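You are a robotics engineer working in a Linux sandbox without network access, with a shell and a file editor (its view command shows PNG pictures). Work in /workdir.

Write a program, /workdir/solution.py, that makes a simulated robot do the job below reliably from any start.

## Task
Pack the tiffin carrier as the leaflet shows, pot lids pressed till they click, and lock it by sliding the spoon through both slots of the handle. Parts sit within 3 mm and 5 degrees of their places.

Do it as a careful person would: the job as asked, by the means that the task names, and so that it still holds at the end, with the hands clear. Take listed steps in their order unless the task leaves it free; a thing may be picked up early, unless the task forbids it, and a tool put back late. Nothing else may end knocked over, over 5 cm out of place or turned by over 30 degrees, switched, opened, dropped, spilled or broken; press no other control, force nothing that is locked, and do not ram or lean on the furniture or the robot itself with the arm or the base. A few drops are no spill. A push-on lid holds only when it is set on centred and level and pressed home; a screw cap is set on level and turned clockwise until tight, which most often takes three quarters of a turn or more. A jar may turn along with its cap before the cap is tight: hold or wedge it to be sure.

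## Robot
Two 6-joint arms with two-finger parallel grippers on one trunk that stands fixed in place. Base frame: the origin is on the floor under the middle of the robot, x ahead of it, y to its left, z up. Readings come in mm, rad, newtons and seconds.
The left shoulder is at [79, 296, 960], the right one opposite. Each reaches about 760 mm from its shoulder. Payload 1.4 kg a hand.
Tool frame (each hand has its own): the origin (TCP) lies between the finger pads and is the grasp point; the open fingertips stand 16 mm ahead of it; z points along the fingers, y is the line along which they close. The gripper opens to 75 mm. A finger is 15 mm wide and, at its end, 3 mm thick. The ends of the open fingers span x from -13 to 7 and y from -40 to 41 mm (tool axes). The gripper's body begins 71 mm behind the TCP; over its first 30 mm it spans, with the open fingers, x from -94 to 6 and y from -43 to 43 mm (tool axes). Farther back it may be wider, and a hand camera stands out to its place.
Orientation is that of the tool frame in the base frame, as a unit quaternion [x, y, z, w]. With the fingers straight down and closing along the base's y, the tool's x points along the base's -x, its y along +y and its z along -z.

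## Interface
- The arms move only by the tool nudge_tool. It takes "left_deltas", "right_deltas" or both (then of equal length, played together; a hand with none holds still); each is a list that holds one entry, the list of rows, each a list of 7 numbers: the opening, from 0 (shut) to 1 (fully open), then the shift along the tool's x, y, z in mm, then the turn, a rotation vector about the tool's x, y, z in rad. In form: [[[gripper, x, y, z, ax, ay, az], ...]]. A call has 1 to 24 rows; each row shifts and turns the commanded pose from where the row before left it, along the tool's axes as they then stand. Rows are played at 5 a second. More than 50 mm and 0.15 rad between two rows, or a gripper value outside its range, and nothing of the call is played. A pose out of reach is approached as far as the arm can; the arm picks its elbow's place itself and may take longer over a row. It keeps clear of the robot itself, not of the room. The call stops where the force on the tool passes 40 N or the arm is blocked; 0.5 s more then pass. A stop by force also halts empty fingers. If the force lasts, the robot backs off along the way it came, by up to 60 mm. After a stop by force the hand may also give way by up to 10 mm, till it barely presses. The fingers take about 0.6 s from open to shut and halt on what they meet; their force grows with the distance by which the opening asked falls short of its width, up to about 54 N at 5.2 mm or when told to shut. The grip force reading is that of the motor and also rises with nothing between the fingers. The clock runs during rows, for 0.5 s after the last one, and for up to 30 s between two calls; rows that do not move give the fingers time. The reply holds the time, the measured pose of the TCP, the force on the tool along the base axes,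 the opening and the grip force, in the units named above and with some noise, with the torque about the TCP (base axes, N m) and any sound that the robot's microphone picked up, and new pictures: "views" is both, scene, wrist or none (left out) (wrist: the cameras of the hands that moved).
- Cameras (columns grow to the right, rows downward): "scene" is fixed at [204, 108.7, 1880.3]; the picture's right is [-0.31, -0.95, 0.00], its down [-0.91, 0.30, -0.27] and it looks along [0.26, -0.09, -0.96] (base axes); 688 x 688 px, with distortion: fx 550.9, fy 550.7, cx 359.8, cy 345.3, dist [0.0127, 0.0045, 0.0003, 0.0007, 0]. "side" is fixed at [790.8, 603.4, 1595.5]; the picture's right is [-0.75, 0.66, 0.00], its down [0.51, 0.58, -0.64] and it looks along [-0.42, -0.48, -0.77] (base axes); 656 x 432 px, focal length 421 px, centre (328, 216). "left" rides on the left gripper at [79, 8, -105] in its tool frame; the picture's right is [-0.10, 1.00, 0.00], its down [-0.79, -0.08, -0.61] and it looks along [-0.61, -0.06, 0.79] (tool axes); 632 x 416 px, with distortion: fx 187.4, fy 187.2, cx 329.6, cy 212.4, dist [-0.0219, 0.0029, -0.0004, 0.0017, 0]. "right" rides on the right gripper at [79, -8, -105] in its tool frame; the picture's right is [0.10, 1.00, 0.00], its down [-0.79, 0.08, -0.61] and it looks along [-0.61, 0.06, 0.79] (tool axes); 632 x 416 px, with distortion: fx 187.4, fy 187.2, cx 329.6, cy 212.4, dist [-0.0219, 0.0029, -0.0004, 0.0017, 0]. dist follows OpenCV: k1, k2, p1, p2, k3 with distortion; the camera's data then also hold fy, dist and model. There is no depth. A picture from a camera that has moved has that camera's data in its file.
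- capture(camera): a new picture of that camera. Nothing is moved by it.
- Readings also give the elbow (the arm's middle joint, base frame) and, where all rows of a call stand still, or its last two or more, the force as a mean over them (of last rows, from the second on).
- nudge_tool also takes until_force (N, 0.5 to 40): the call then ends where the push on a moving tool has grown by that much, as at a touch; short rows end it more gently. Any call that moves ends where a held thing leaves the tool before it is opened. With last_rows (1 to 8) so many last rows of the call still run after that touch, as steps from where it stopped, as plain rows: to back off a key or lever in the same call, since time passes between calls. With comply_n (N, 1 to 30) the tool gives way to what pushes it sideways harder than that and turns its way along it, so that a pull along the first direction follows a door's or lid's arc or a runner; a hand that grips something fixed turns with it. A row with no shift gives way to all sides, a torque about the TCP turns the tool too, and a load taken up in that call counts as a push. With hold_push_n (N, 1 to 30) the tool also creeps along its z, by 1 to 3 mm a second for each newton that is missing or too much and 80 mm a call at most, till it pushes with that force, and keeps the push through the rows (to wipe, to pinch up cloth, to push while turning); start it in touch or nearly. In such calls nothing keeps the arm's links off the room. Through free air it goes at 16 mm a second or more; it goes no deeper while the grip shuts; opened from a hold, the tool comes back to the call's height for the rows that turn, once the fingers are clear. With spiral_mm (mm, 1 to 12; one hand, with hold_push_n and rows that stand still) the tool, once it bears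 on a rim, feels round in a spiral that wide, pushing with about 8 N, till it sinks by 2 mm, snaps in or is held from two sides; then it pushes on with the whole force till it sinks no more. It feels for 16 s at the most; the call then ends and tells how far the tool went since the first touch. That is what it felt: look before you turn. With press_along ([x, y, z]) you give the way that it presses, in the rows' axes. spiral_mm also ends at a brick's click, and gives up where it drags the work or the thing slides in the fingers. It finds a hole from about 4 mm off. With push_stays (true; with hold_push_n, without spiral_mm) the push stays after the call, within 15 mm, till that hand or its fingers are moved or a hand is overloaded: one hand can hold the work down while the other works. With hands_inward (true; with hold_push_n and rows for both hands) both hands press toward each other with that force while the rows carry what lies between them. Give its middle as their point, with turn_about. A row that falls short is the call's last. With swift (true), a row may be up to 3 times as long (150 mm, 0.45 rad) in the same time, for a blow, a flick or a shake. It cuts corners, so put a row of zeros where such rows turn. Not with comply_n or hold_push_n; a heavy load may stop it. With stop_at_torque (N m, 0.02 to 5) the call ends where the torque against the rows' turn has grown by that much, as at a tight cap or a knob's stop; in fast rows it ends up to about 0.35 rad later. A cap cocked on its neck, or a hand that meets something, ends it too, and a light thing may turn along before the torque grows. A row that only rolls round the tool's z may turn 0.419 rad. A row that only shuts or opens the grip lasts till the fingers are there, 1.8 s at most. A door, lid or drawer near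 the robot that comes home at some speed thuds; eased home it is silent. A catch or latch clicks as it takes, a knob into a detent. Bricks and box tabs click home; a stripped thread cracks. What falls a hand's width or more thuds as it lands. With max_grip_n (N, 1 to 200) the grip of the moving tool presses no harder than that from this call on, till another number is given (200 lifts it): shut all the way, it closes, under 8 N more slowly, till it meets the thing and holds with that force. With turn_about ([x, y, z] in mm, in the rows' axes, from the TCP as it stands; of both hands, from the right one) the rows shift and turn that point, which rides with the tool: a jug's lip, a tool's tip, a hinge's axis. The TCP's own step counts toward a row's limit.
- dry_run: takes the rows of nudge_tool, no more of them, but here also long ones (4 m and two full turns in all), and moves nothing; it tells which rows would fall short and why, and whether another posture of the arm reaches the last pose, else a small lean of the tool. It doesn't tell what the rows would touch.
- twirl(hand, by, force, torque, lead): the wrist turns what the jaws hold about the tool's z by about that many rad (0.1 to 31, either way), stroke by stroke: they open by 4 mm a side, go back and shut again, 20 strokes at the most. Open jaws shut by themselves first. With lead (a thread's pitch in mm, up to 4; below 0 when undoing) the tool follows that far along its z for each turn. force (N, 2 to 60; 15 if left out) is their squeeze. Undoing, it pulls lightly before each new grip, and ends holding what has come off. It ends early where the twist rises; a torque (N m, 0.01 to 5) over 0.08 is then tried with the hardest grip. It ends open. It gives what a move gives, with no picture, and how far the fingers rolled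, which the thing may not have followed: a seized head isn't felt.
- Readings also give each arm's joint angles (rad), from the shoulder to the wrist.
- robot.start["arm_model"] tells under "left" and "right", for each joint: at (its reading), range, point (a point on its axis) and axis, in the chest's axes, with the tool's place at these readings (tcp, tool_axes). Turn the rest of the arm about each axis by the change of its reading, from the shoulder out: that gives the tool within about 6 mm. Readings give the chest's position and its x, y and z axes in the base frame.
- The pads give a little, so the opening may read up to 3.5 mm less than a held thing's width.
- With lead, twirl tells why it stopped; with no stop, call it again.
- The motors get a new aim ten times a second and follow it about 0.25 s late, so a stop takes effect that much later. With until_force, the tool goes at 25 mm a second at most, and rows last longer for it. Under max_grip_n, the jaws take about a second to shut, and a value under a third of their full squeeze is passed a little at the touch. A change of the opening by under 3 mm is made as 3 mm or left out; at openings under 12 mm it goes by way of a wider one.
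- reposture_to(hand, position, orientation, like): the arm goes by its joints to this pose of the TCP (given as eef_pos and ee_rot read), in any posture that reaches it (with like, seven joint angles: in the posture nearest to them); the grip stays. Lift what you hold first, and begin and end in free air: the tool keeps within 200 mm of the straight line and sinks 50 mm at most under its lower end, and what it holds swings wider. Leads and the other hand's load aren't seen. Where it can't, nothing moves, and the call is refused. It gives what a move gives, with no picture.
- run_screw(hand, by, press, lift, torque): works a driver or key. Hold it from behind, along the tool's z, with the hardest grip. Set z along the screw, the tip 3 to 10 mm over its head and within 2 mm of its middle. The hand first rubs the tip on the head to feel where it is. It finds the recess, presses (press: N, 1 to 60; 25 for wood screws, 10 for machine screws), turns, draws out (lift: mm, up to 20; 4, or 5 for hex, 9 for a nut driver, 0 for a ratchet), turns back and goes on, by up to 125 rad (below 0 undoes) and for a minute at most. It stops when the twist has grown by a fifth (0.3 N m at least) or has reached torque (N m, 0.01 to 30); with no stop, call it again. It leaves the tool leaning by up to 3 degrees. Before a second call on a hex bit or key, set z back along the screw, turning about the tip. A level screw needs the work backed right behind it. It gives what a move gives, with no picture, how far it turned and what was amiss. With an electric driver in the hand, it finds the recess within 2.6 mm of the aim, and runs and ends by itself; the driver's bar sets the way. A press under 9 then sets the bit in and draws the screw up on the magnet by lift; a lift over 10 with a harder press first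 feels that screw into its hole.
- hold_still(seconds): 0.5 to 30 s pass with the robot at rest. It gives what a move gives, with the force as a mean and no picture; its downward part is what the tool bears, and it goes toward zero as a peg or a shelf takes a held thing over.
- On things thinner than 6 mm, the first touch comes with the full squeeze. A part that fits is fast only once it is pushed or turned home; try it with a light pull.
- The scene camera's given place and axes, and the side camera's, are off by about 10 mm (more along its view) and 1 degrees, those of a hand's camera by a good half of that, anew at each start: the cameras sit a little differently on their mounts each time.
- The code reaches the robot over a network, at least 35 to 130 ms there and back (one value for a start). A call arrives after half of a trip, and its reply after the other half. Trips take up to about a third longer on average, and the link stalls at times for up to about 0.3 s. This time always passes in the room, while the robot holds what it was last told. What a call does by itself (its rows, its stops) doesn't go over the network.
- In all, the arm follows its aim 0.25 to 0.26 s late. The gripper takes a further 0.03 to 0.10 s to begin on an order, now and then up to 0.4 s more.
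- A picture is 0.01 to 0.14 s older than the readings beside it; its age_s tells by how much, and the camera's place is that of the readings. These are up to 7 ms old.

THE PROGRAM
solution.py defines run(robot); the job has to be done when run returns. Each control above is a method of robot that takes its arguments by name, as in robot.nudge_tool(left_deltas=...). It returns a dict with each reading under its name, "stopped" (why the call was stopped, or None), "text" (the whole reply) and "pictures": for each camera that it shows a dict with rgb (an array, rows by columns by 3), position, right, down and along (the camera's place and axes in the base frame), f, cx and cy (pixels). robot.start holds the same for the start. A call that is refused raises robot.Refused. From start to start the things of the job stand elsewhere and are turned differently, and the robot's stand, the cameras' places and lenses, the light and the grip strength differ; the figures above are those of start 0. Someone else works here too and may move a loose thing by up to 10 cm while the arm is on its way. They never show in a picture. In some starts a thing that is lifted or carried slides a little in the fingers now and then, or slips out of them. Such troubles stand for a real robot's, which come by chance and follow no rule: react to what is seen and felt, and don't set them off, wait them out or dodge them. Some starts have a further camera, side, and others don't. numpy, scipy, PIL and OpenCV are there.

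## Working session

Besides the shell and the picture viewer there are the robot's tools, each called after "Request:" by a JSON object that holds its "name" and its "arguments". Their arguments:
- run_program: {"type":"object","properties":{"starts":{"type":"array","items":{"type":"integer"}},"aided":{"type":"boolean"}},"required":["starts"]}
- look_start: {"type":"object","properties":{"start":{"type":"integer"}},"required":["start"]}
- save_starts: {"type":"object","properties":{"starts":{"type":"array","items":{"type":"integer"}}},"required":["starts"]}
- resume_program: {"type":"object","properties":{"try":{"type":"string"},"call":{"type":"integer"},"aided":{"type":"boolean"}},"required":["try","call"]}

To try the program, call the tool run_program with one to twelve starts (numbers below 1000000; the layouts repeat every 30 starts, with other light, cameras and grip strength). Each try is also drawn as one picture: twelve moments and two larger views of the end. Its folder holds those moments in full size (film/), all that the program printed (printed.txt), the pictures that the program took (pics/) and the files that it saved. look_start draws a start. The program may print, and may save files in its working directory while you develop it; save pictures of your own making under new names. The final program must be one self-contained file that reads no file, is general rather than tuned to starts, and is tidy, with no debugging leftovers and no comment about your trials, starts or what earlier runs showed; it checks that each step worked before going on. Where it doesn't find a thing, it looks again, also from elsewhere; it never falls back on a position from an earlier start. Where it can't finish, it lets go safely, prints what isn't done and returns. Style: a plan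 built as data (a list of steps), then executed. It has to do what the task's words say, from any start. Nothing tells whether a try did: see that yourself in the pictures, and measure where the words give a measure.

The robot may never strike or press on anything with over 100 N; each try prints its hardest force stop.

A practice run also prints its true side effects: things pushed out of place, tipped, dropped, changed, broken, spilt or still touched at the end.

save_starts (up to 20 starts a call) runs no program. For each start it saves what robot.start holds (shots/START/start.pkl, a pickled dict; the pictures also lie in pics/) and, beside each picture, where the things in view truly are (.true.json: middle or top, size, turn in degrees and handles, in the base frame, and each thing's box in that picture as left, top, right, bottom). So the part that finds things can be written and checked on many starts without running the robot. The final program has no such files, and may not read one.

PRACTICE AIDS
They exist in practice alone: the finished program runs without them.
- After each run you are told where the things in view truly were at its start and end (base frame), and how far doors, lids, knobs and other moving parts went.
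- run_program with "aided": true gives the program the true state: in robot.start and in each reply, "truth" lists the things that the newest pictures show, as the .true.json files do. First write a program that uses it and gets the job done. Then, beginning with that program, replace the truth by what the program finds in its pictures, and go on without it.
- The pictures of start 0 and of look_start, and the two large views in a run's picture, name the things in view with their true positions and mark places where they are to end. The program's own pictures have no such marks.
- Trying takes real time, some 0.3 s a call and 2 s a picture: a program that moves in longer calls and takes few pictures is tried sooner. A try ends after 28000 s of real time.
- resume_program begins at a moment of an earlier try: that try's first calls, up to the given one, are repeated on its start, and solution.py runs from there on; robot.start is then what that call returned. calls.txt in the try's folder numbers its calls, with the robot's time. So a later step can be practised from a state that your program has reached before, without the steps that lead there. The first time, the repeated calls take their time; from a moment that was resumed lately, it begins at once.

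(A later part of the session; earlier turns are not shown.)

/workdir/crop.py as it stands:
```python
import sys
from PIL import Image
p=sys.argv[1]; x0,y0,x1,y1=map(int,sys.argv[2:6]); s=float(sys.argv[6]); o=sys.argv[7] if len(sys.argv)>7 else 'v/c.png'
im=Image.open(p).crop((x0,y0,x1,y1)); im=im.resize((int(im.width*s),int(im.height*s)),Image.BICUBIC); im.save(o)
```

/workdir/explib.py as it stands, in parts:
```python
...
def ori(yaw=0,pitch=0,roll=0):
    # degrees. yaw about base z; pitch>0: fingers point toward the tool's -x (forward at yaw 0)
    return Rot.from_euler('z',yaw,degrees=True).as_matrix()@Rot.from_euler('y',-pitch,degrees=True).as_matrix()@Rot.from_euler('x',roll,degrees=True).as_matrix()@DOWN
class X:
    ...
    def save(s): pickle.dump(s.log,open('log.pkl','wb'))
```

```bash
cd /workdir; ls runs/004_start0 runs/004_start0/*/; cat runs/004_start0/calls.txt | cut -c1-300; cut -c1-400 runs/004_start0/printed.txt | head -40; python3 - <<'E'
import pickle
L=pickle.load(open('/workdir/runs/004_start0/log.pkl','rb'))
for t,r,c in L[1:4]:
    print(r['text']); print(r.keys()); print('---')
E
```

```text
runs/004_start0:
calls.txt
film
film.png
log.pkl
pics
printed.txt
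solution.py

runs/004_start0/film/:
00_0s.png
01_2s.png
02_2s.png
03_4s.png
04_8s.png
05_9s.png
06_9s.png
07_15s.png
08_20s.png
09_27s.png
10_27s.png
11_31s.png

runs/004_start0/pics/:
000_left.json
000_left.png
000_right.json
000_right.png
000_scene.json
000_scene.png
000_side.json
000_side.png
001_left.json
001_left.png
001_scene.json
001_scene.png
002_right.json
002_right.png
003_right.json
003_right.png
003_scene.json
003_scene.png
004_right.json
004_right.png
005_right.json
005_right.png
005_scene.json
005_scene.png
006_right.json
006_right.png
006_scene.json
006_scene.png
007_right.json
007_right.png
008_right.json
008_right.png
009_right.json
009_right.png
010_right.json
010_right.png
013_right.json
013_right.png
016_left.json
016_left.png
017_left.json
017_left.png
018_left.json
018_left.png
019_left.json
019_left.png
022_left.json
022_left.png
1 1.6 s nudge_tool
2 3.3 s nudge_tool
3 4.1 s nudge_tool
4 5.1 s nudge_tool
5 7.5 s nudge_tool
6 9.2 s nudge_tool
7 10.9 s nudge_tool
8 12.3 s nudge_tool
9 13.7 s nudge_tool
10 14.7 s nudge_tool
11 15.9 s nudge_tool
12 19.1 s nudge_tool
13 20.4 s nudge_tool
14 22.0 s nudge_tool
15 23.3 s nudge_tool
16 25.3 s nudge_tool
17 26.9 s nudge_tool
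18 28.5 s nudge_tool
19 30.6 s nudge_tool
[{'name': 'red tin', 'centre': [420.0, 445.0, 787.0], 'size': [152.0, 132.0, 56.0], 'yaw': -90.0, 'tilt': 0, 'foot_top_z': [759.0, 815.0]}, {'name': 'chutney pot', 'centre': [370.0, -65.0, 776.0], 'size': [40.0, 40.0, 35.0], 'yaw': 0.0, 'tilt': 0, 'foot_top_z': [759.0, 794.0]}, {'name': 'chutney pot', 'centre': [370.0, -135.0, 776.0], 'size': [40.0, 40.0, 35.0], 'yaw': -90.0, 'tilt': 0, 'foot_top_
a left t 1.6 cmd [ 330  430 1050] err [ -3.  -67.5 -20.1] rot [ 0.3 -0.2  0.1] F [-2.1, -0.4, -1.7] gap 75.0 0.0 None
time_s: 1.6
left_eef_pos: [327.0, 362.5, 1029.9]
left_ee_rot: [-0.001, 1.0, 0.003, 0.002]
left_wrist_force: [-2.1, -0.4, -1.7]
left_ft_torque: [0.0, -0.01, 0.0]
left_finger_gap: 75.0
left_finger_force: 0.0
left_joint angles: [-0.197, 0.187, 0.0, 1.421, 1.529, 1.574, -0.195]
left_elbow: [127.9, 314.0, 1218.8]
left hand out of reach, approached as far as the arm can: row 5 (row 5: joint 4 at its end (1 is at the shoulder); short by 36.0 mm and 0.0 rad)
right_eef_pos: [292.5, -410.0, 1004.6]
right_ee_rot: [0.002, 1.0, -0.004, -0.003]
right_wrist_force: [-0.1, 0.9, 0.3]
right_ft_torque: [-0.02, -0.01, -0.03]
right_finger_gap: 75.0
right_finger_force: 0.1
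right_joint angles: [-0.374, 0.101, 0.0, 1.623, 1.419, 1.581, -0.37]
right_elbow: [103.0, -317.0, 1223.0]
left joints allow a turn about the tool's z of: [1.92, -2.269]
chest position: [-0.1, -0.1, 960.1]
chest axes: [[1.0, 0.0, 0.0], [0.0, 1.0, 0.0], [0.0, 0.0, 1.0]]
a right t 3.3 cmd [ 400 -100 1050] err [ -51.8 -148.5  -24.4] rot [-0.1 -0.3  0.1] F [-2.3, -0.2, -1.7] gap 75.0 0.1 None
a right t 4.1 cmd [ 520  100 1050] err [-162.8 -332.   -25.8] rot [-0.1 -0.8  0.2] F [-2.4, 1.0, -1.0] gap 75.0 0.1 None
a right t 5.1 cmd [ 540  100 1000] err [-162.7 -333.6  -25.3] rot [-0.1 -0.8  0. ] F [-1.3, 0.7, 1.2] gap 75.0 0.0 None
a right t 7.5 cmd [ 550  100 1000] err [-162.4 -333.9  -26.3] rot [-0.3 -0.4 -0.1] F [0.8, 0.0, 0.1] gap 75.0 0.1 None
a right t 9.2 cmd [ 550  100 1000] err [-162.1 -333.5  -26.2] rot [-0.2 -0.4 -0.2] F [1.6, 0.2, 0.7] gap 75.0 0.1 None
a right t 10.9 cmd [ 450  -60 1000] err [-152.6 -316.9  -26.3] rot [-3.6 -0.3 -0.3] F [-1.0, 1.3, 0.2] gap 75.0 0.0 None
a right t 12.3 cmd [550 -20 930] err [-150.9 -321.   -28.3] rot [-3.4 -0.6  0. ] F [-2.6, 0.0, 0.2] gap 75.0 0.2 None
a right t 13.7 cmd [410 -20 900] err [-151.8 -321.6  -29.3] rot [-3.  -0.3  0.1] F [0.7, 0.0, 0.0] gap 75.0 0.0 None
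a right t 14.7 cmd [410   0 830] err [-148.9 -326.6  -31.3] rot [-3.2 -0.8  0.1] F [0.6, -0.9, 1.1] gap 75.0 0.0 None
a right t 15.9 cmd [410 -20 900] err [-148.9 -321.1  -30.7] rot [-2.9 -0.5  0.2] F [-0.6, 0.1, -0.6] gap 75.0 0.1 None
a right t 19.1 cmd [ 410 -135  830] err [-151.  -326.1  -21.4] rot [-3.4 -0.5  0.1] F [-2.3, 1.1, 0.8] gap 75.0 0.2 None
a right t 20.4 cmd [ 410 -135  950] err [-153.7 -318.1  -21.9] rot [-3.3 -0.5  0.1] F [-0.6, -1.2, -0.6] gap 75.0 0.0 None
a left t 22.0 cmd [420 445 880] err [ -5.  -66.1 -17. ] rot [ 0.2 -0.1 -0.2] F [-3.5, -0.3, 0.2] gap 75.0 0.1 None
a left t 23.3 cmd [580 445 880] err [-52.9 -66.5 -15.7] rot [ 0.2 -0.7 -0.2] F [3.2, 1.2, 0.2] gap 75.0 0.0 None
a left t 25.3 cmd [400 280 880] err [-55.  -69.  -19.6] rot [-0.3 -0.3 -0.2] F [2.2, 0.3, 0.3] gap 75.0 0.1 None
a left t 26.9 cmd [410 100 880] err [-56.3 -70.2 -19.8] rot [-0.3 -0.5 -0.2] F [-2.5, 2.8, -0.6] gap 75.0 0.0 None
a left t 28.5 cmd [ 410  200 1020] err [-56.2 -69.3 -19.9] rot [ 0.  -0.5  0. ] F [-1.8, 0.3, -1.3] gap 75.0 0.1 None
time_s: 1.6
left_eef_pos: [327.0, 362.5, 1029.9]
left_ee_rot: [-0.001, 1.0, 0.003, 0.002]
left_wrist_force: [-2.1, -0.4, -1.7]
left_ft_torque: [0.0, -0.01, 0.0]
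left_finger_gap: 75.0
left_finger_force: 0.0
left_joint angles: [-0.197, 0.187, 0.0, 1.421, 1.529, 1.574, -0.195]
left_elbow: [127.9, 314.0, 1218.8]
left hand out of reach, approached as far as the arm can: row 5 (row 5: joint 4 at its end (1 is at the shoulder); short by 36.0 mm and 0.0 rad)
right_eef_pos: [292.5, -410.0, 1004.6]
right_ee_rot: [0.002, 1.0, -0.004, -0.003]
right_wrist_force: [-0.1, 0.9, 0.3]
right_ft_torque: [-0.02, -0.01, -0.03]
right_finger_gap: 75.0
right_finger_force: 0.1
right_joint angles: [-0.374, 0.101, 0.0, 1.623, 1.419, 1.581, -0.37]
right_elbow: [103.0, -317.0, 1223.0]
left joints allow a turn about the tool's z of: [1.92, -2.269]
chest position: [-0.1, -0.1, 960.1]
chest axes: [[1.0, 0.0, 0.0], [0.0, 1.0, 0.0], [0.0, 0.0, 1.0]]
dict_keys(['stopped', 'text', 'time_s', 'left_eef_pos', 'left_ee_rot', 'left_wrist_force', 'left_ft_torque', 'left_finger_gap', 'left_finger_force', 'left_joint angles', 'left_elbow', 'left hand out of reach, approached as far as the arm can', 'right_eef_pos', 'right_ee_rot', 'right_wrist_force', 'right_ft_torque', 'right_finger_gap', 'right_finger_force', 'right_joint angles', 'right_elbow', "left joints allow a turn about the tool's z of", 'chest position', 'chest axes', 'truth', 'pictures'])
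---
time_s: 3.3
left_eef_pos: [327.0, 362.7, 1029.9]
left_ee_rot: [-0.001, 1.0, 0.003, 0.002]
left_wrist_force: [-0.3, -0.7, -0.9]
left_ft_torque: [0.01, -0.02, 0.03]
left_finger_gap: 75.0
left_finger_force: 0.1
left_joint angles: [-0.197, 0.187, 0.0, 1.421, 1.529, 1.574, -0.195]
left_elbow: [127.9, 314.0, 1218.8]
right_eef_pos: [348.2, -248.5, 1025.6]
right_ee_rot: [-0.001, 1.0, -0.001, 0.003]
right_wrist_force: [-2.3, -0.2, -1.7]
right_ft_torque: [0.0, -0.03, 0.0]
right_finger_gap: 75.0
right_finger_force: 0.1
right_joint angles: [0.155, 0.26, 0.0, 1.347, 1.529, 1.573, 0.154]
right_elbow: [146.9, -286.0, 1215.0]
right hand out of reach, approached as far as the arm can: row 5 (row 5: joint 4 at its end (1 is at the shoulder); short by 13.0 mm and 0.0 rad)
right joints allow a turn about the tool's z of: [1.92, -2.269]
chest position: [-0.1, -0.1, 960.1]
chest axes: [[1.0, 0.0, 0.0], [0.0, 1.0, 0.0], [0.0, 0.0, 1.0]]
dict_keys(['stopped', 'text', 'time_s', 'left_eef_pos', 'left_ee_rot', 'left_wrist_force', 'left_ft_torque', 'left_finger_gap', 'left_finger_force', 'left_joint angles', 'left_elbow', 'right_eef_pos', 'right_ee_rot', 'right_wrist_force', 'right_ft_torque', 'right_finger_gap', 'right_finger_force', 'right_joint angles', 'right_elbow', 'right hand out of reach, approached as far as the arm can', "right joints allow a turn about the tool's z of", 'chest position', 'chest axes', 'truth', 'pictures'])
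---
time_s: 4.1
left_eef_pos: [327.0, 362.4, 1029.9]
left_ee_rot: [-0.001, 1.0, 0.003, 0.002]
left_wrist_force: [-1.0, 0.3, -0.9]
left_ft_torque: [0.02, -0.01, -0.01]
left_finger_gap: 75.0
left_finger_force: 0.1
left_joint angles: [-0.197, 0.187, 0.0, 1.421, 1.529, 1.574, -0.195]
left_elbow: [127.9, 312.9, 1219.1]
right_eef_pos: [357.2, -232.0, 1024.2]
right_ee_rot: [-0.002, 1.0, -0.001, 0.007]
right_wrist_force: [-2.4, 1.0, -1.0]
right_ft_torque: [-0.01, 0.01, 0.04]
right_finger_gap: 75.0
right_finger_force: 0.1
right_joint angles: [0.199, 0.3, 0.0, 1.3, 1.527, 1.574, 0.195]
right_elbow: [156.0, -280.9, 1212.0]
right hand out of reach, approached as far as the arm can: row 1 (row 1: joint 4 at its end (1 is at the shoulder); short by 20.0 mm and 0.0 rad)
right joints allow a turn about the tool's z of: [1.92, -2.269]
chest position: [-0.1, -0.1, 960.1]
chest axes: [[1.0, 0.0, 0.0], [0.0, 1.0, 0.0], [0.0, 0.0, 1.0]]
dict_keys(['stopped', 'text', 'time_s', 'left_eef_pos', 'left_ee_rot', 'left_wrist_force', 'left_ft_torque', 'left_finger_gap', 'left_finger_force', 'left_joint angles', 'left_elbow', 'right_eef_pos', 'right_ee_rot', 'right_wrist_force', 'right_ft_torque', 'right_finger_gap', 'right_finger_force', 'right_joint angles', 'right_elbow', 'right hand out of reach, approached as far as the arm can', "right joints allow a turn about the tool's z of", 'chest position', 'chest axes', 'truth', 'pictures'])
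---
```

View /workdir/runs/004_start0/film.png

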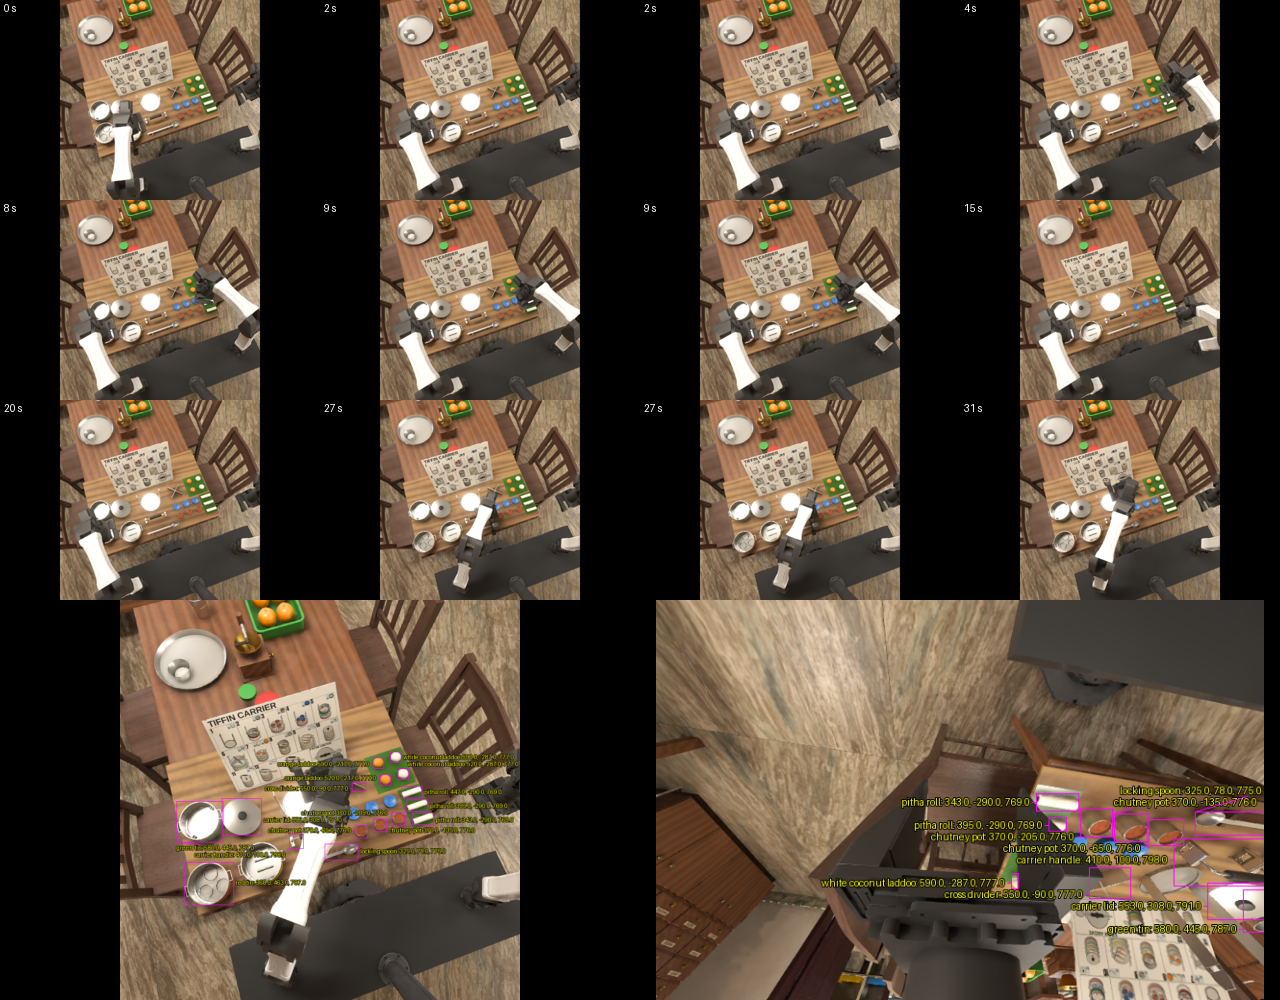

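```bash
cd /workdir; cat > kin.py <<'E'
import numpy as np
from scipy.spatial.transform import Rotation as Rot
def skew(a): return np.array([[0,-a[2],a[1]],[a[2],0,-a[0]],[-a[1],a[0],0.]])
def rotv(v):
    t=np.linalg.norm(v)
    if t<1e-12: return np.eye(3)
    K=skew(np.asarray(v)/t); return np.eye(3)+np.sin(t)*K+(1-np.cos(t))*K@K
class Kin:
    def __init__(s,m,chest):
        idx=[i for i in range(7) if np.linalg.norm(m['axis'][i])>0.5]
        s.idx=idx
        s.at=np.array(m['at'])[idx]; s.rng=np.array(m['range'])[idx]
        s.pt=np.array(m['point'])[idx]+chest; s.ax=np.array(m['axis'])[idx]; s.ax/=np.linalg.norm(s.ax,axis=1)[:,None]
        s.tcp=np.array(m['tcp'])+chest; s.R=Rot.from_matrix(np.array(m['tool_axes']).T).as_matrix()
    def fk(s,q):
        R=np.eye(3);t=np.zeros(3);P=[];A=[]
        for i in range(6):
            P.append(R@s.pt[i]+t);A.append(R@s.ax[i])
            Q=rotv(s.ax[i]*(q[i]-s.at[i]))
            t=t+R@(s.pt[i]-Q@s.pt[i]);R=R@Q
        return R@s.tcp+t,R@s.R,np.array(P),np.array(A)
    def ik(s,p,R,q=None):
        q=s.at.copy() if q is None else np.array(q,float)
        for it in range(60):
            pp,RR,P,A=s.fk(q)
            e=np.r_[(p-pp)/200,Rot.from_matrix(R@RR.T).as_rotvec()]
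            if np.linalg.norm(e)<1e-4: break
            J=np.r_[np.cross(A,pp-P).T/200,A.T]
            d=np.linalg.solve(J.T@J+1e-3*np.eye(6),J.T@e)
            q=q+d*min(1,0.4/np.abs(d).max())
        ok=np.linalg.norm(e)<2e-3
        m=np.minimum(q-s.rng[:,0],s.rng[:,1]-q)
        return q,(m.min() if ok else -9),m
E
python3 - <<'E'
import pickle,numpy as np
from kin import *
from explib import ori
st=pickle.load(open('shots/0/start.pkl','rb'))
K={h:Kin(st['arm_model'][h],np.array(st['chest position'])) for h in('left','right')}
L=pickle.load(open('/workdir/runs/004_start0/log.pkl','rb'))
for t,r,c in L[::3]:
  for h in K:
    q=np.array(r[h+'_joint angles'])[K[h].idx]; p,R,_,_=K[h].fk(q)
    print(h,np.round(p-r[h+'_eef_pos'],1),np.round(np.degrees(Rot.from_matrix(R@Rot.from_quat(r[h+'_ee_rot']).as_matrix().T).as_rotvec()),2))
k=K['left']
# max z with tool down, by radius
for pitch in (0,10,20,30,45):
  print('pitch',pitch)
  for x in range(250,760,50):
    zs=[z for z in range(760,1300,10) if k.ik(np.array([x,300,z]),ori(0,pitch))[1]>0.01]
    print('  r',x-60,(min(zs),max(zs)) if zs else None,end=';')
  print()
E
```

```text
left [-0.1 -0.   0.2] [0.07 0.02 0.06]
right [-0.3 -0.3  0. ] [-0.06 -0.06 -0.11]
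left [-0.  0. -0.] [-0.11  0.   -0.  ]
right [0.1 0.1 0. ] [ 0.09 -0.06  0.  ]
left [ 0.2 -0.   0.4] [-0.09 -0.11 -0.  ]
right [ 0.1 -0.2  0.3] [-0.05 -0.04 -0.05]
left [-0.1 -0.1  0.4] [-0.11  0.   -0.  ]
right [ 0.2 -0.   0.4] [ 0.01 -0.15  0.07]
left [-0.1 -0.1  0.4] [-0.11  0.   -0.  ]
right [-0.4  0.2 -0.3] [0.12 0.06 0.01]
left [-0.2  0.2 -0.2] [ 0.01 -0.01  0.06]
right [0.4 0.1 0.3] [-0.04 -0.1   0.07]
left [-0.1 -0.3  0.2] [-0.08  0.01 -0.  ]
right [0.3 0.1 0.1] [ 0.07 -0.1   0.07]
pitch 0
  r 190 (760, 1030);  r 240 (760, 1030);  r 290 (760, 1020);  r 340 (760, 1000);  r 390 (760, 970);  r 440 (760, 910);  r 490 (760, 770);  r 540 None;  r 590 None;  r 640 None;  r 690 None;
pitch 10
  r 190 (760, 1060);  r 240 (760, 1070);  r 290 (760, 1060);  r 340 (760, 1050);  r 390 (760, 1030);  r 440 (760, 990);  r 490 (760, 920);  r 540 None;  r 590 None;  r 640 None;  r 690 None;
pitch 20
  r 190 (760, 1090);  r 240 (760, 1110);  r 290 (760, 1110);  r 340 (760, 1100);  r 390 (760, 1080);  r 440 (760, 1050);  r 490 (760, 1000);  r 540 (760, 910);  r 590 None;  r 640 None;  r 690 None;
pitch 30
  r 190 (760, 1130);  r 240 (760, 1150);  r 290 (760, 1160);  r 340 (760, 1150);  r 390 (760, 1140);  r 440 (760, 1110);  r 490 (760, 1070);  r 540 (760, 1000);  r 590 (760, 900);  r 640 None;  r 690 None;
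pitch 45
  r 190 (850, 1200);  r 240 (800, 1220);  r 290 (760, 1230);  r 340 (760, 1220);  r 390 (760, 1210);  r 440 (760, 1190);  r 490 (760, 1150);  r 540 (760, 1100);  r 590 (760, 1040);  r 640 (760, 940);  r 690 None;
```

```bash
cd /workdir; python3 -c "
from PIL import Image
M=Image.new('RGB',(632*3,416*3))
for i,n in enumerate(['016_left','017_left','018_left','019_left']):
    M.paste(Image.open(f'runs/004_start0/pics/{n}.png').resize((948,624),Image.BICUBIC),((i%2)*948,(i//2)*624))
M.save(f'v/m0.png')
"; python3 crop.py runs/004_start0/pics/022_left.png 0 0 632 416 2.5 v/a.png
```

```text
(no output)
```

View /workdir/v/m0.png

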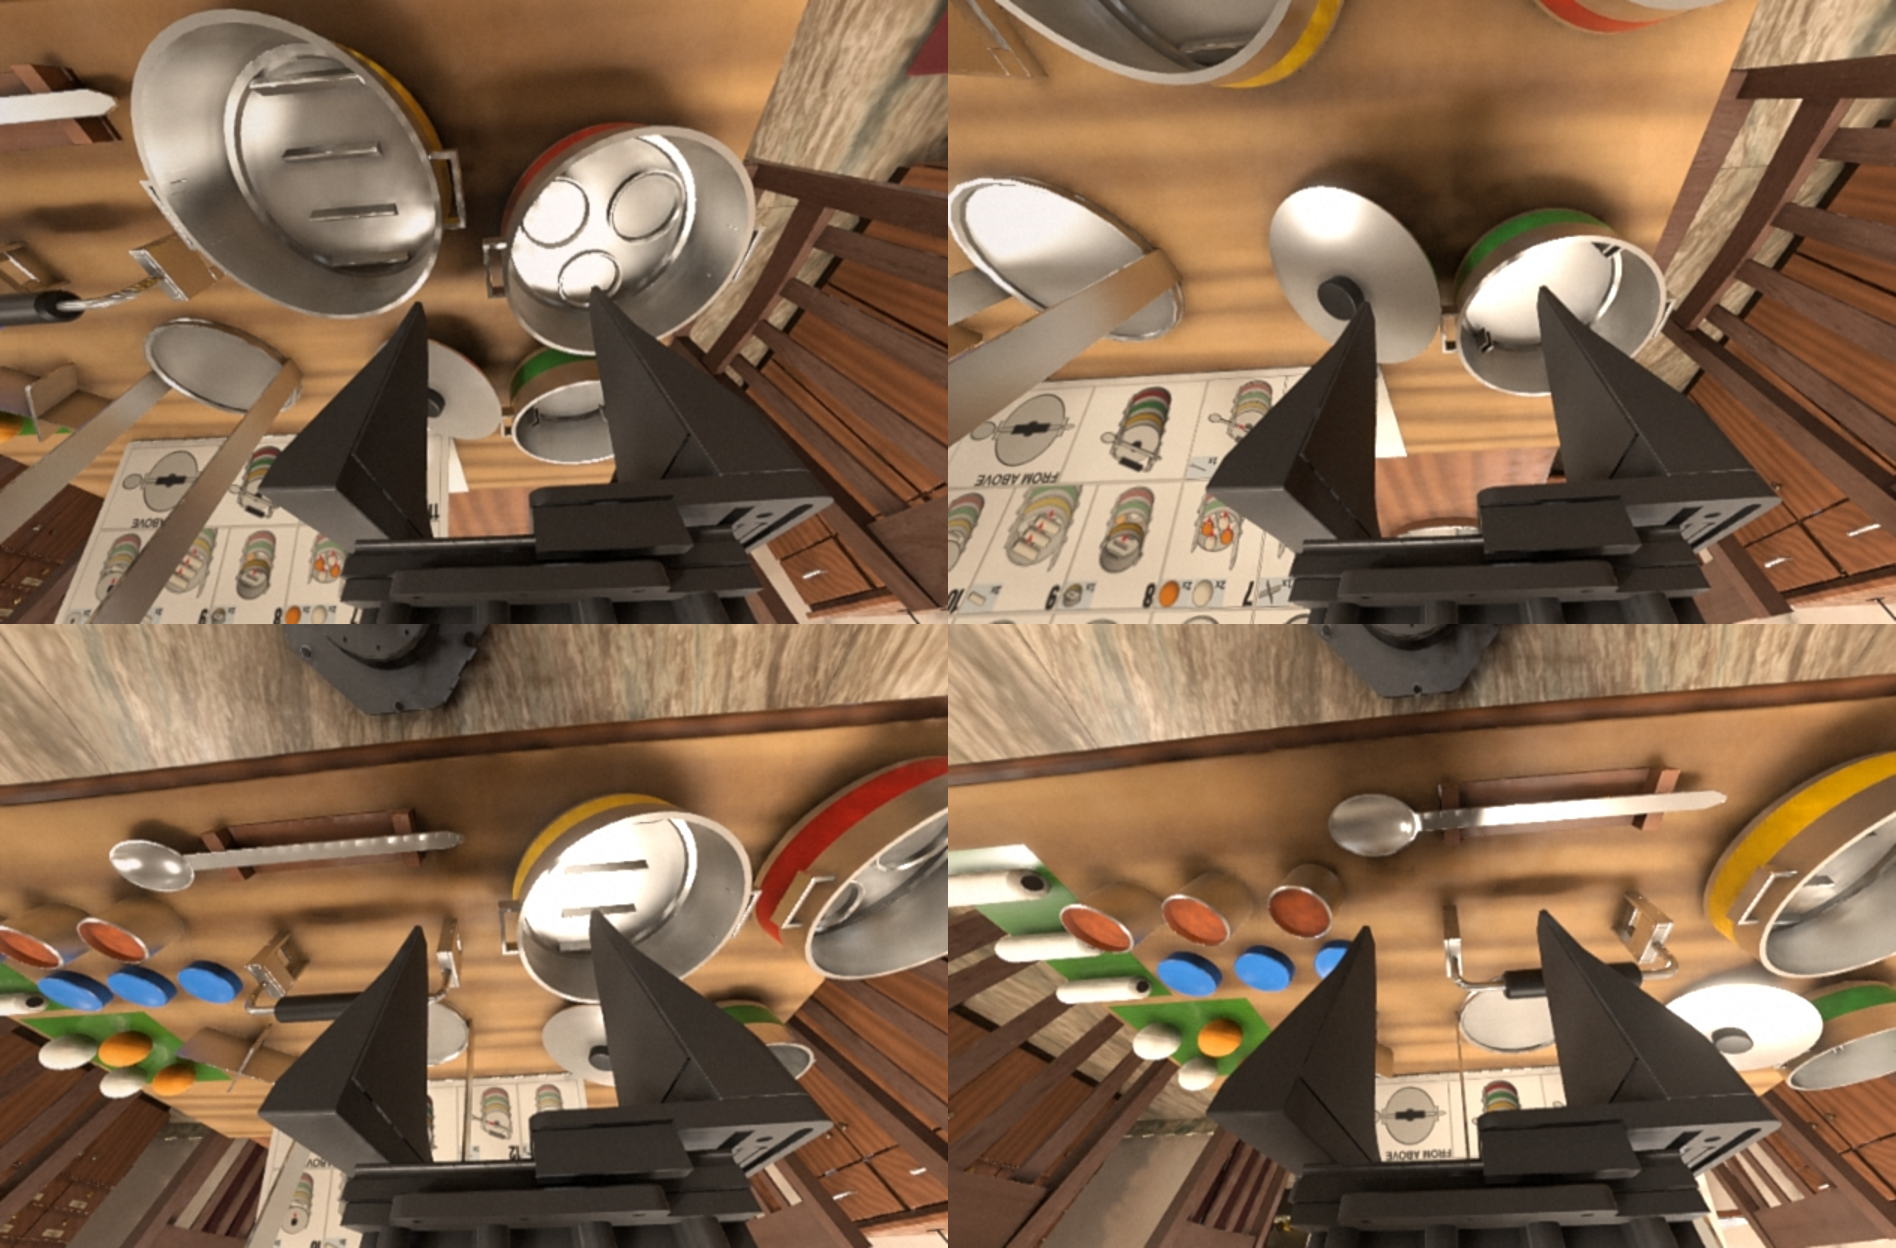

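```bash
cd /workdir; cat > explib.py <<'E'
import pickle
DOWN=np.diag([-1.,1.,-1.])
def ori(yaw=0,pitch=0,roll=0):
    # degrees. yaw about base z; pitch>0: fingers point forward at yaw 0
    return Rot.from_euler('z',yaw,degrees=True).as_matrix()@Rot.from_euler('y',-pitch,degrees=True).as_matrix()@Rot.from_euler('x',roll,degrees=True).as_matrix()@DOWN
class X:
    def __init__(s,robot):
        s.r=robot; s.last=robot.start; s.log=[]; s.cmd={}; s.g={}; s.K={}; s.q={}
        for h in('left','right'):
            s.K[h]=Kin(robot.start['arm_model'][h],np.array([0,0,960.]))
            s.cmd[h]=s.pose(h); s.g[h]=1.0; s.q[h]=s.K[h].at.copy()
        s.log.append(('start',None,robot.start,dict(s.cmd),dict(s.q)))
    def pose(s,h):
        return np.array(s.last[h+'_eef_pos'],float),Rot.from_quat(s.last[h+'_ee_rot']).as_matrix()
    def sync(s,h):
        s.cmd[h]=s.pose(h); s.q[h]=s.K[h].ik(*s.cmd[h],s.q[h])[0]
    def rows(s,h,p,R,g,step=40,rs=0.13):
        p0,R0=s.cmd[h]; p=np.array(p,float)
        rv=Rot.from_matrix(R0.T@R).as_rotvec()
        n=int(max(1,np.ceil(np.linalg.norm(p-p0)/step),np.ceil(np.linalg.norm(rv)/rs)))
        rows=[];Rc=R0;q=s.q[h]
        for i in range(n):
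            rows.append([g,*(Rc.T@(p-p0)/n),*(rv/n)]); Rc=Rc@Rot.from_rotvec(rv/n).as_matrix()
            q,m,_=s.K[h].ik(p0+(p-p0)*(i+1)/n,Rc,q)
            if m<0.01: return None,None
        return [[float(v) for v in r] for r in rows],q
    def go(s,h,p=None,R=None,g=None,views=None,tag='',step=40,still=0,**kw):
        if g is not None: s.g[h]=g
        if p is None: p=s.cmd[h][0]
        if R is None: R=s.cmd[h][1]
        rows,q=s.rows(h,p,R,s.g[h],step)
        if rows is None: print('UNREACHABLE',tag,h,p); return
        rows=rows+[[s.g[h],0,0,0,0,0,0]]*still
        while rows:
            a={h+'_deltas':[rows[:24]]}; rows=rows[24:]
            if views and not rows: a['views']=views
            s.last=s.r.nudge_tool(**a,**kw)
        s.cmd[h]=(np.array(p,float),R); s.q[h]=q
        pm,Rm=s.pose(h)
        print(len(s.log),tag,h,'t',s.last['time_s'],'cmd',np.round(p,1),'err',np.round(pm-p,1),'rot',np.round(np.degrees(Rot.from_matrix(Rm@R.T).as_rotvec()),1),'F',s.last[h+'_wrist_force'],'gap',s.last[h+'_finger_gap'],s.last[h+'_finger_force'],s.last['stopped'] or '',[v for k,v in s.last.items() if 'reach' in k or 'sound' in k or 'hear' in k] or '')
        s.log.append((tag,h,s.last,dict(s.cmd),dict(s.q)))
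        if s.last['stopped']: s.sync(h)
        return s.last
    def cap(s,c,tag=''):
        r=s.r.capture(camera=c); s.log.append((tag,None,r,dict(s.cmd),dict(s.q))); return r
    def save(s): pickle.dump(s.log,open('log.pkl','wb'))
E
cat > e2.py <<'E'
def run(robot):
    x=X(robot); W='wrist'
    # start 2: handle (360,-50), frame about (500,-50)
    x.go('left',[300,300,1000],ori(0),views=W)
    x.go('right',[380,-200,1020],ori(20,20),views=W)
    x.go('right',[450,-80,1030],ori(20,30),views=W)
    x.go('right',[500,-50,1010],ori(30,30),views=W)
    x.go('right',[470,-50,1000],ori(0,30),views=W)
    x.go('right',[480,-150,1000],ori(70,35),views=W)
    x.go('right',[500,-170,960],ori(80,45),views=W)
    x.go('right',[490,-160,900],ori(80,45),views=W)
    x.go('right',[440,-200,900],ori(60,30),views=W)
    x.go('right',[360,-150,860],ori(80,30),views=W)
    x.go('right',[360,-145,820],ori(80,45),views=W)
    x.go('right',[360,-145,870],ori(60,20),views=W)
    x.go('right',[370,-110,860],ori(30,0),views=W)
    x.go('right',[330,-110,860],ori(0,0),views=W)
    x.go('right',[330,-215,830],ori(0,0),views=W)
    x.go('right',[370,-285,810],ori(0,30),views=W)
    x.go('right',[370,-440,830],ori(0,0),views=W)
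    x.go('right',[500,-400,840],ori(0,10),views=W)
    x.go('right',[500,-240,840],ori(0,10),views=W)
    x.go('right',[350,-250,950],ori(0,0),views=W)
    x.go('left',[380,295,850],ori(0),views=W)
    x.go('left',[400,295,850],ori(0,20),views=W)
    x.go('left',[540,295,850],ori(0,20),views=W)
    x.go('left',[510,150,850],ori(-20,20),views=W)
    x.go('left',[360,130,850],ori(-20,0),views=W)
    x.go('left',[330,100,950],ori(-20,0),views=W)
    # look at the other gripper
    x.go('right',[350,-100,1000],ori(0,0),views=W)
    x.go('left',[350,60,1030],ori(-80,70),views='both')
    x.go('right',[350,-130,1000],ori(90,0),views='both'); x.cap('left')
    x.go('right',[350,-130,1000],ori(90,0),g=0); x.cap('left')
    x.go('left',[300,300,1000],ori(0),views=W)
    # friction
    x.go('right',[480,-200,950],ori(20,30),g=1)
    for d in ([1,0,0],[0,1,0],[0,0,1]):
        p=np.array([480,-200,950.])
        for k in [1,2,3,4,6,8,7,6,5,4,3,2,1,0]:
            x.go('right',p+np.array(d)*k,tag='f')
    x.save()
E
cat kin.py explib.py e2.py > solution.py
```

```text
(no output)
```

Request:
{"name": "run_program", "arguments": {"starts": [2], "aided": true}}

```text
start 2: the program ran to its end; ended at 92 s after 76 calls; force stops 0; side effects: none; picture: runs/005_start2/film.png
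truly, at the start (base frame, mm): red tin middle [370.0, 295.0, 787.0], turned -90.0 degrees; chutney pot middle [320.0, -215.0, 776.0], turned 0.0 degrees; chutney pot middle [320.0, -285.0, 776.0], turned -90.0 degrees; chutney pot middle [320.0, -355.0, 776.0], turned -90.0 degrees; pitha roll middle [293.0, -440.0, 769.0], turned -90.0 degrees; cross divider middle [500.0, -240.0, 777.0], turned 0.0 degrees; orange laddoo middle [470.0, -367.0, 777.0], turned 0.0 degrees; white coconut laddoo middle [470.0, -437.0, 777.0], turned 0.0 degrees; green tin middle [530.0, 295.0, 787.0], turned -90.0 degrees; orange laddoo middle [540.0, -367.0, 777.0], turned 0.0 degrees; pitha roll middle [345.0, -440.0, 769.0], turned -90.0 degrees; pitha roll middle [397.0, -440.0, 769.0], turned -90.0 degrees; white coconut laddoo middle [540.0, -437.0, 777.0], turned 0.0 degrees; carrier lid middle [514.0, 147.0, 771.0], turned 2.0 degrees; carrier handle middle [360.0, -50.0, 798.0], turned -90.0 degrees; locking spoon middle [275.0, -72.0, 775.0], turned -90.0 degrees
truly, at the end (base frame, mm): red tin middle [370.0, 295.0, 787.0], turned -90.0 degrees; chutney pot middle [320.0, -215.0, 776.0], turned 0.0 degrees; chutney pot middle [320.0, -285.0, 776.0], turned -90.0 degrees; chutney pot middle [320.0, -355.0, 776.0], turned -90.0 degrees; pitha roll middle [293.0, -440.0, 769.0], turned -90.0 degrees; cross divider middle [500.0, -240.0, 777.0], turned 0.0 degrees; orange laddoo middle [470.0, -367.0, 777.0], turned 0.0 degrees; white coconut laddoo middle [470.0, -437.0, 777.0], turned 0.0 degrees; green tin middle [530.0, 295.0, 787.0], turned -90.0 degrees; orange laddoo middle [540.0, -367.0, 777.0], turned 0.0 degrees; pitha roll middle [345.0, -440.0, 769.0],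 turned -90.0 degrees; pitha roll middle [397.0, -440.0, 769.0], turned -90.0 degrees; white coconut laddoo middle [540.0, -437.0, 777.0], turned 0.0 degrees; carrier lid middle [514.0, 147.0, 771.0], turned 2.0 degrees; carrier handle middle [360.0, -50.0, 798.0], turned -90.0 degrees; locking spoon middle [275.0, -72.0, 775.0], turned -90.0 degrees
2] gap 75.0 0.2  
56 f right t 74.8 cmd [ 480. -194.  950.] err [-0.5 -0.5 -0.5] rot [ 0.2 -0.1 -0. ] F [-0.1, 1.2, 0.3] gap 75.0 0.0  
57 f right t 75.7 cmd [ 480. -195.  950.] err [-1.  -0.3 -1.7] rot [ 0.1 -0.1 -0.2] F [0.3, 0.3, 0.7] gap 75.0 0.0  
58 f right t 76.5 cmd [ 480. -196.  950.] err [-0.5 -0.2 -1. ] rot [ 0.1 -0.1 -0.2] F [0.2, 0.6, -0.6] gap 75.0 0.0  
59 f right t 77.4 cmd [ 480. -197.  950.] err [-0.7 -0.4 -1.2] rot [ 0.1 -0.1 -0.2] F [2.2, -0.1, 1.2] gap 75.0 0.1  
60 f right t 78.3 cmd [ 480. -198.  950.] err [-0.5 -0.2 -0.4] rot [-0.  -0.2 -0.2] F [2.0, 0.0, 0.2] gap 75.0 0.1  
61 f right t 79.1 cmd [ 480. -199.  950.] err [-0.6  0.3 -0.3] rot [-0.1 -0.1 -0.1] F [-0.3, 0.1, -0.3] gap 75.0 0.1  
62 f right t 80.0 cmd [ 480. -200.  950.] err [-0.6  0.3 -0.9] rot [-0.1 -0.1 -0.1] F [-0.1, 0.4, -0.6] gap 75.0 0.0  
63 f right t 80.8 cmd [ 480. -200.  951.] err [-0.2  0.2 -0.6] rot [-0.1 -0.1 -0.1] F [0.6, 0.2, -1.1] gap 75.0 0.1  
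64 f right t 81.7 cmd [ 480. -200.  952.] err [-0.3 -0.6 -0.5] rot [-0.1 -0.1 -0.1] F [0.4, -0.6, -0.3] gap 75.0 0.0  
65 f right t 82.5 cmd [ 480. -200.  953.] err [-0.8 -0.2 -0.7] rot [-0.1 -0.1 -0.1] F [1.4, -0.3, -1.0] gap 75.0 0.0  
66 f right t 83.3 cmd [ 480. -200.  954.] err [-0.7 -0.6 -0.5] rot [-0.1 -0.1 -0.1] F [-0.1, 1.0, -1.3] gap 75.0 0.0  
67 f right t 84.2 cmd [ 480. -200.  956.] err [-0.4 -0.1 -1.2] rot [-0.1 -0.1 -0.1] F [-1.0, -0.2, -0.7] gap 75.0 0.1  
68 f right t 85.0 cmd [ 480. -200.  958.] err [-0.4  0.2  0. ] rot [-0.  -0.4 -0.1] F [3.2, 1.2, 0.2] gap 75.0 0.0  
69 f right t 85.9 cmd [ 480. -200.  957.] err [-1.3  0.1 -0.6] rot [-0.1 -0.  -0.1] F [1.3, 0.1, -0.2] gap 75.0 0.0  
70 f right t 86.7 cmd [ 480. -200.  956.] err [-1.4  0.   0.4] rot [-0.1 -0.  -0.1] F [1.4, 0.8, 0.2] gap 75.0 0.0  
71 f right t 87.6 cmd [ 480. -200.  955.] err [-1.6 -0.3  0.3] rot [-0.1 -0.  -0.1] F [0.9, 1.5, 0.7] gap 75.0 0.0  
72 f right t 88.5 cmd [ 480. -200.  954.] err [-1.2 -0.8  0.4] rot [-0.1 -0.  -0.1] F [1.4, -0.7, 0.4] gap 75.0 0.1  
73 f right t 89.3 cmd [ 480. -200.  953.] err [-1.9 -0.9  0. ] rot [-0.1  0.1 -0.1] F [1.9, 0.0, 0.3] gap 75.0 0.1  
74 f right t 90.2 cmd [ 480. -200.  952.] err [-1.8 -0.6  0.8] rot [-0.1  0.1 -0.1] F [-1.6, -0.1, -1.1] gap 75.0 0.1  
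75 f right t 91.0 cmd [ 480. -200.  951.] err [-2.   0.   0.8] rot [-0.1 -0.   0. ] F [2.1, 0.3, 0.6] gap 75.0 0.0  
76 f right t 91.9 cmd [ 480. -200.  950.] err [-0.9 -0.3  0.6] rot [-0.1 -0.1 -0.1] F [-0.6, -0.2, -0.3] gap 75.0 0.0
```

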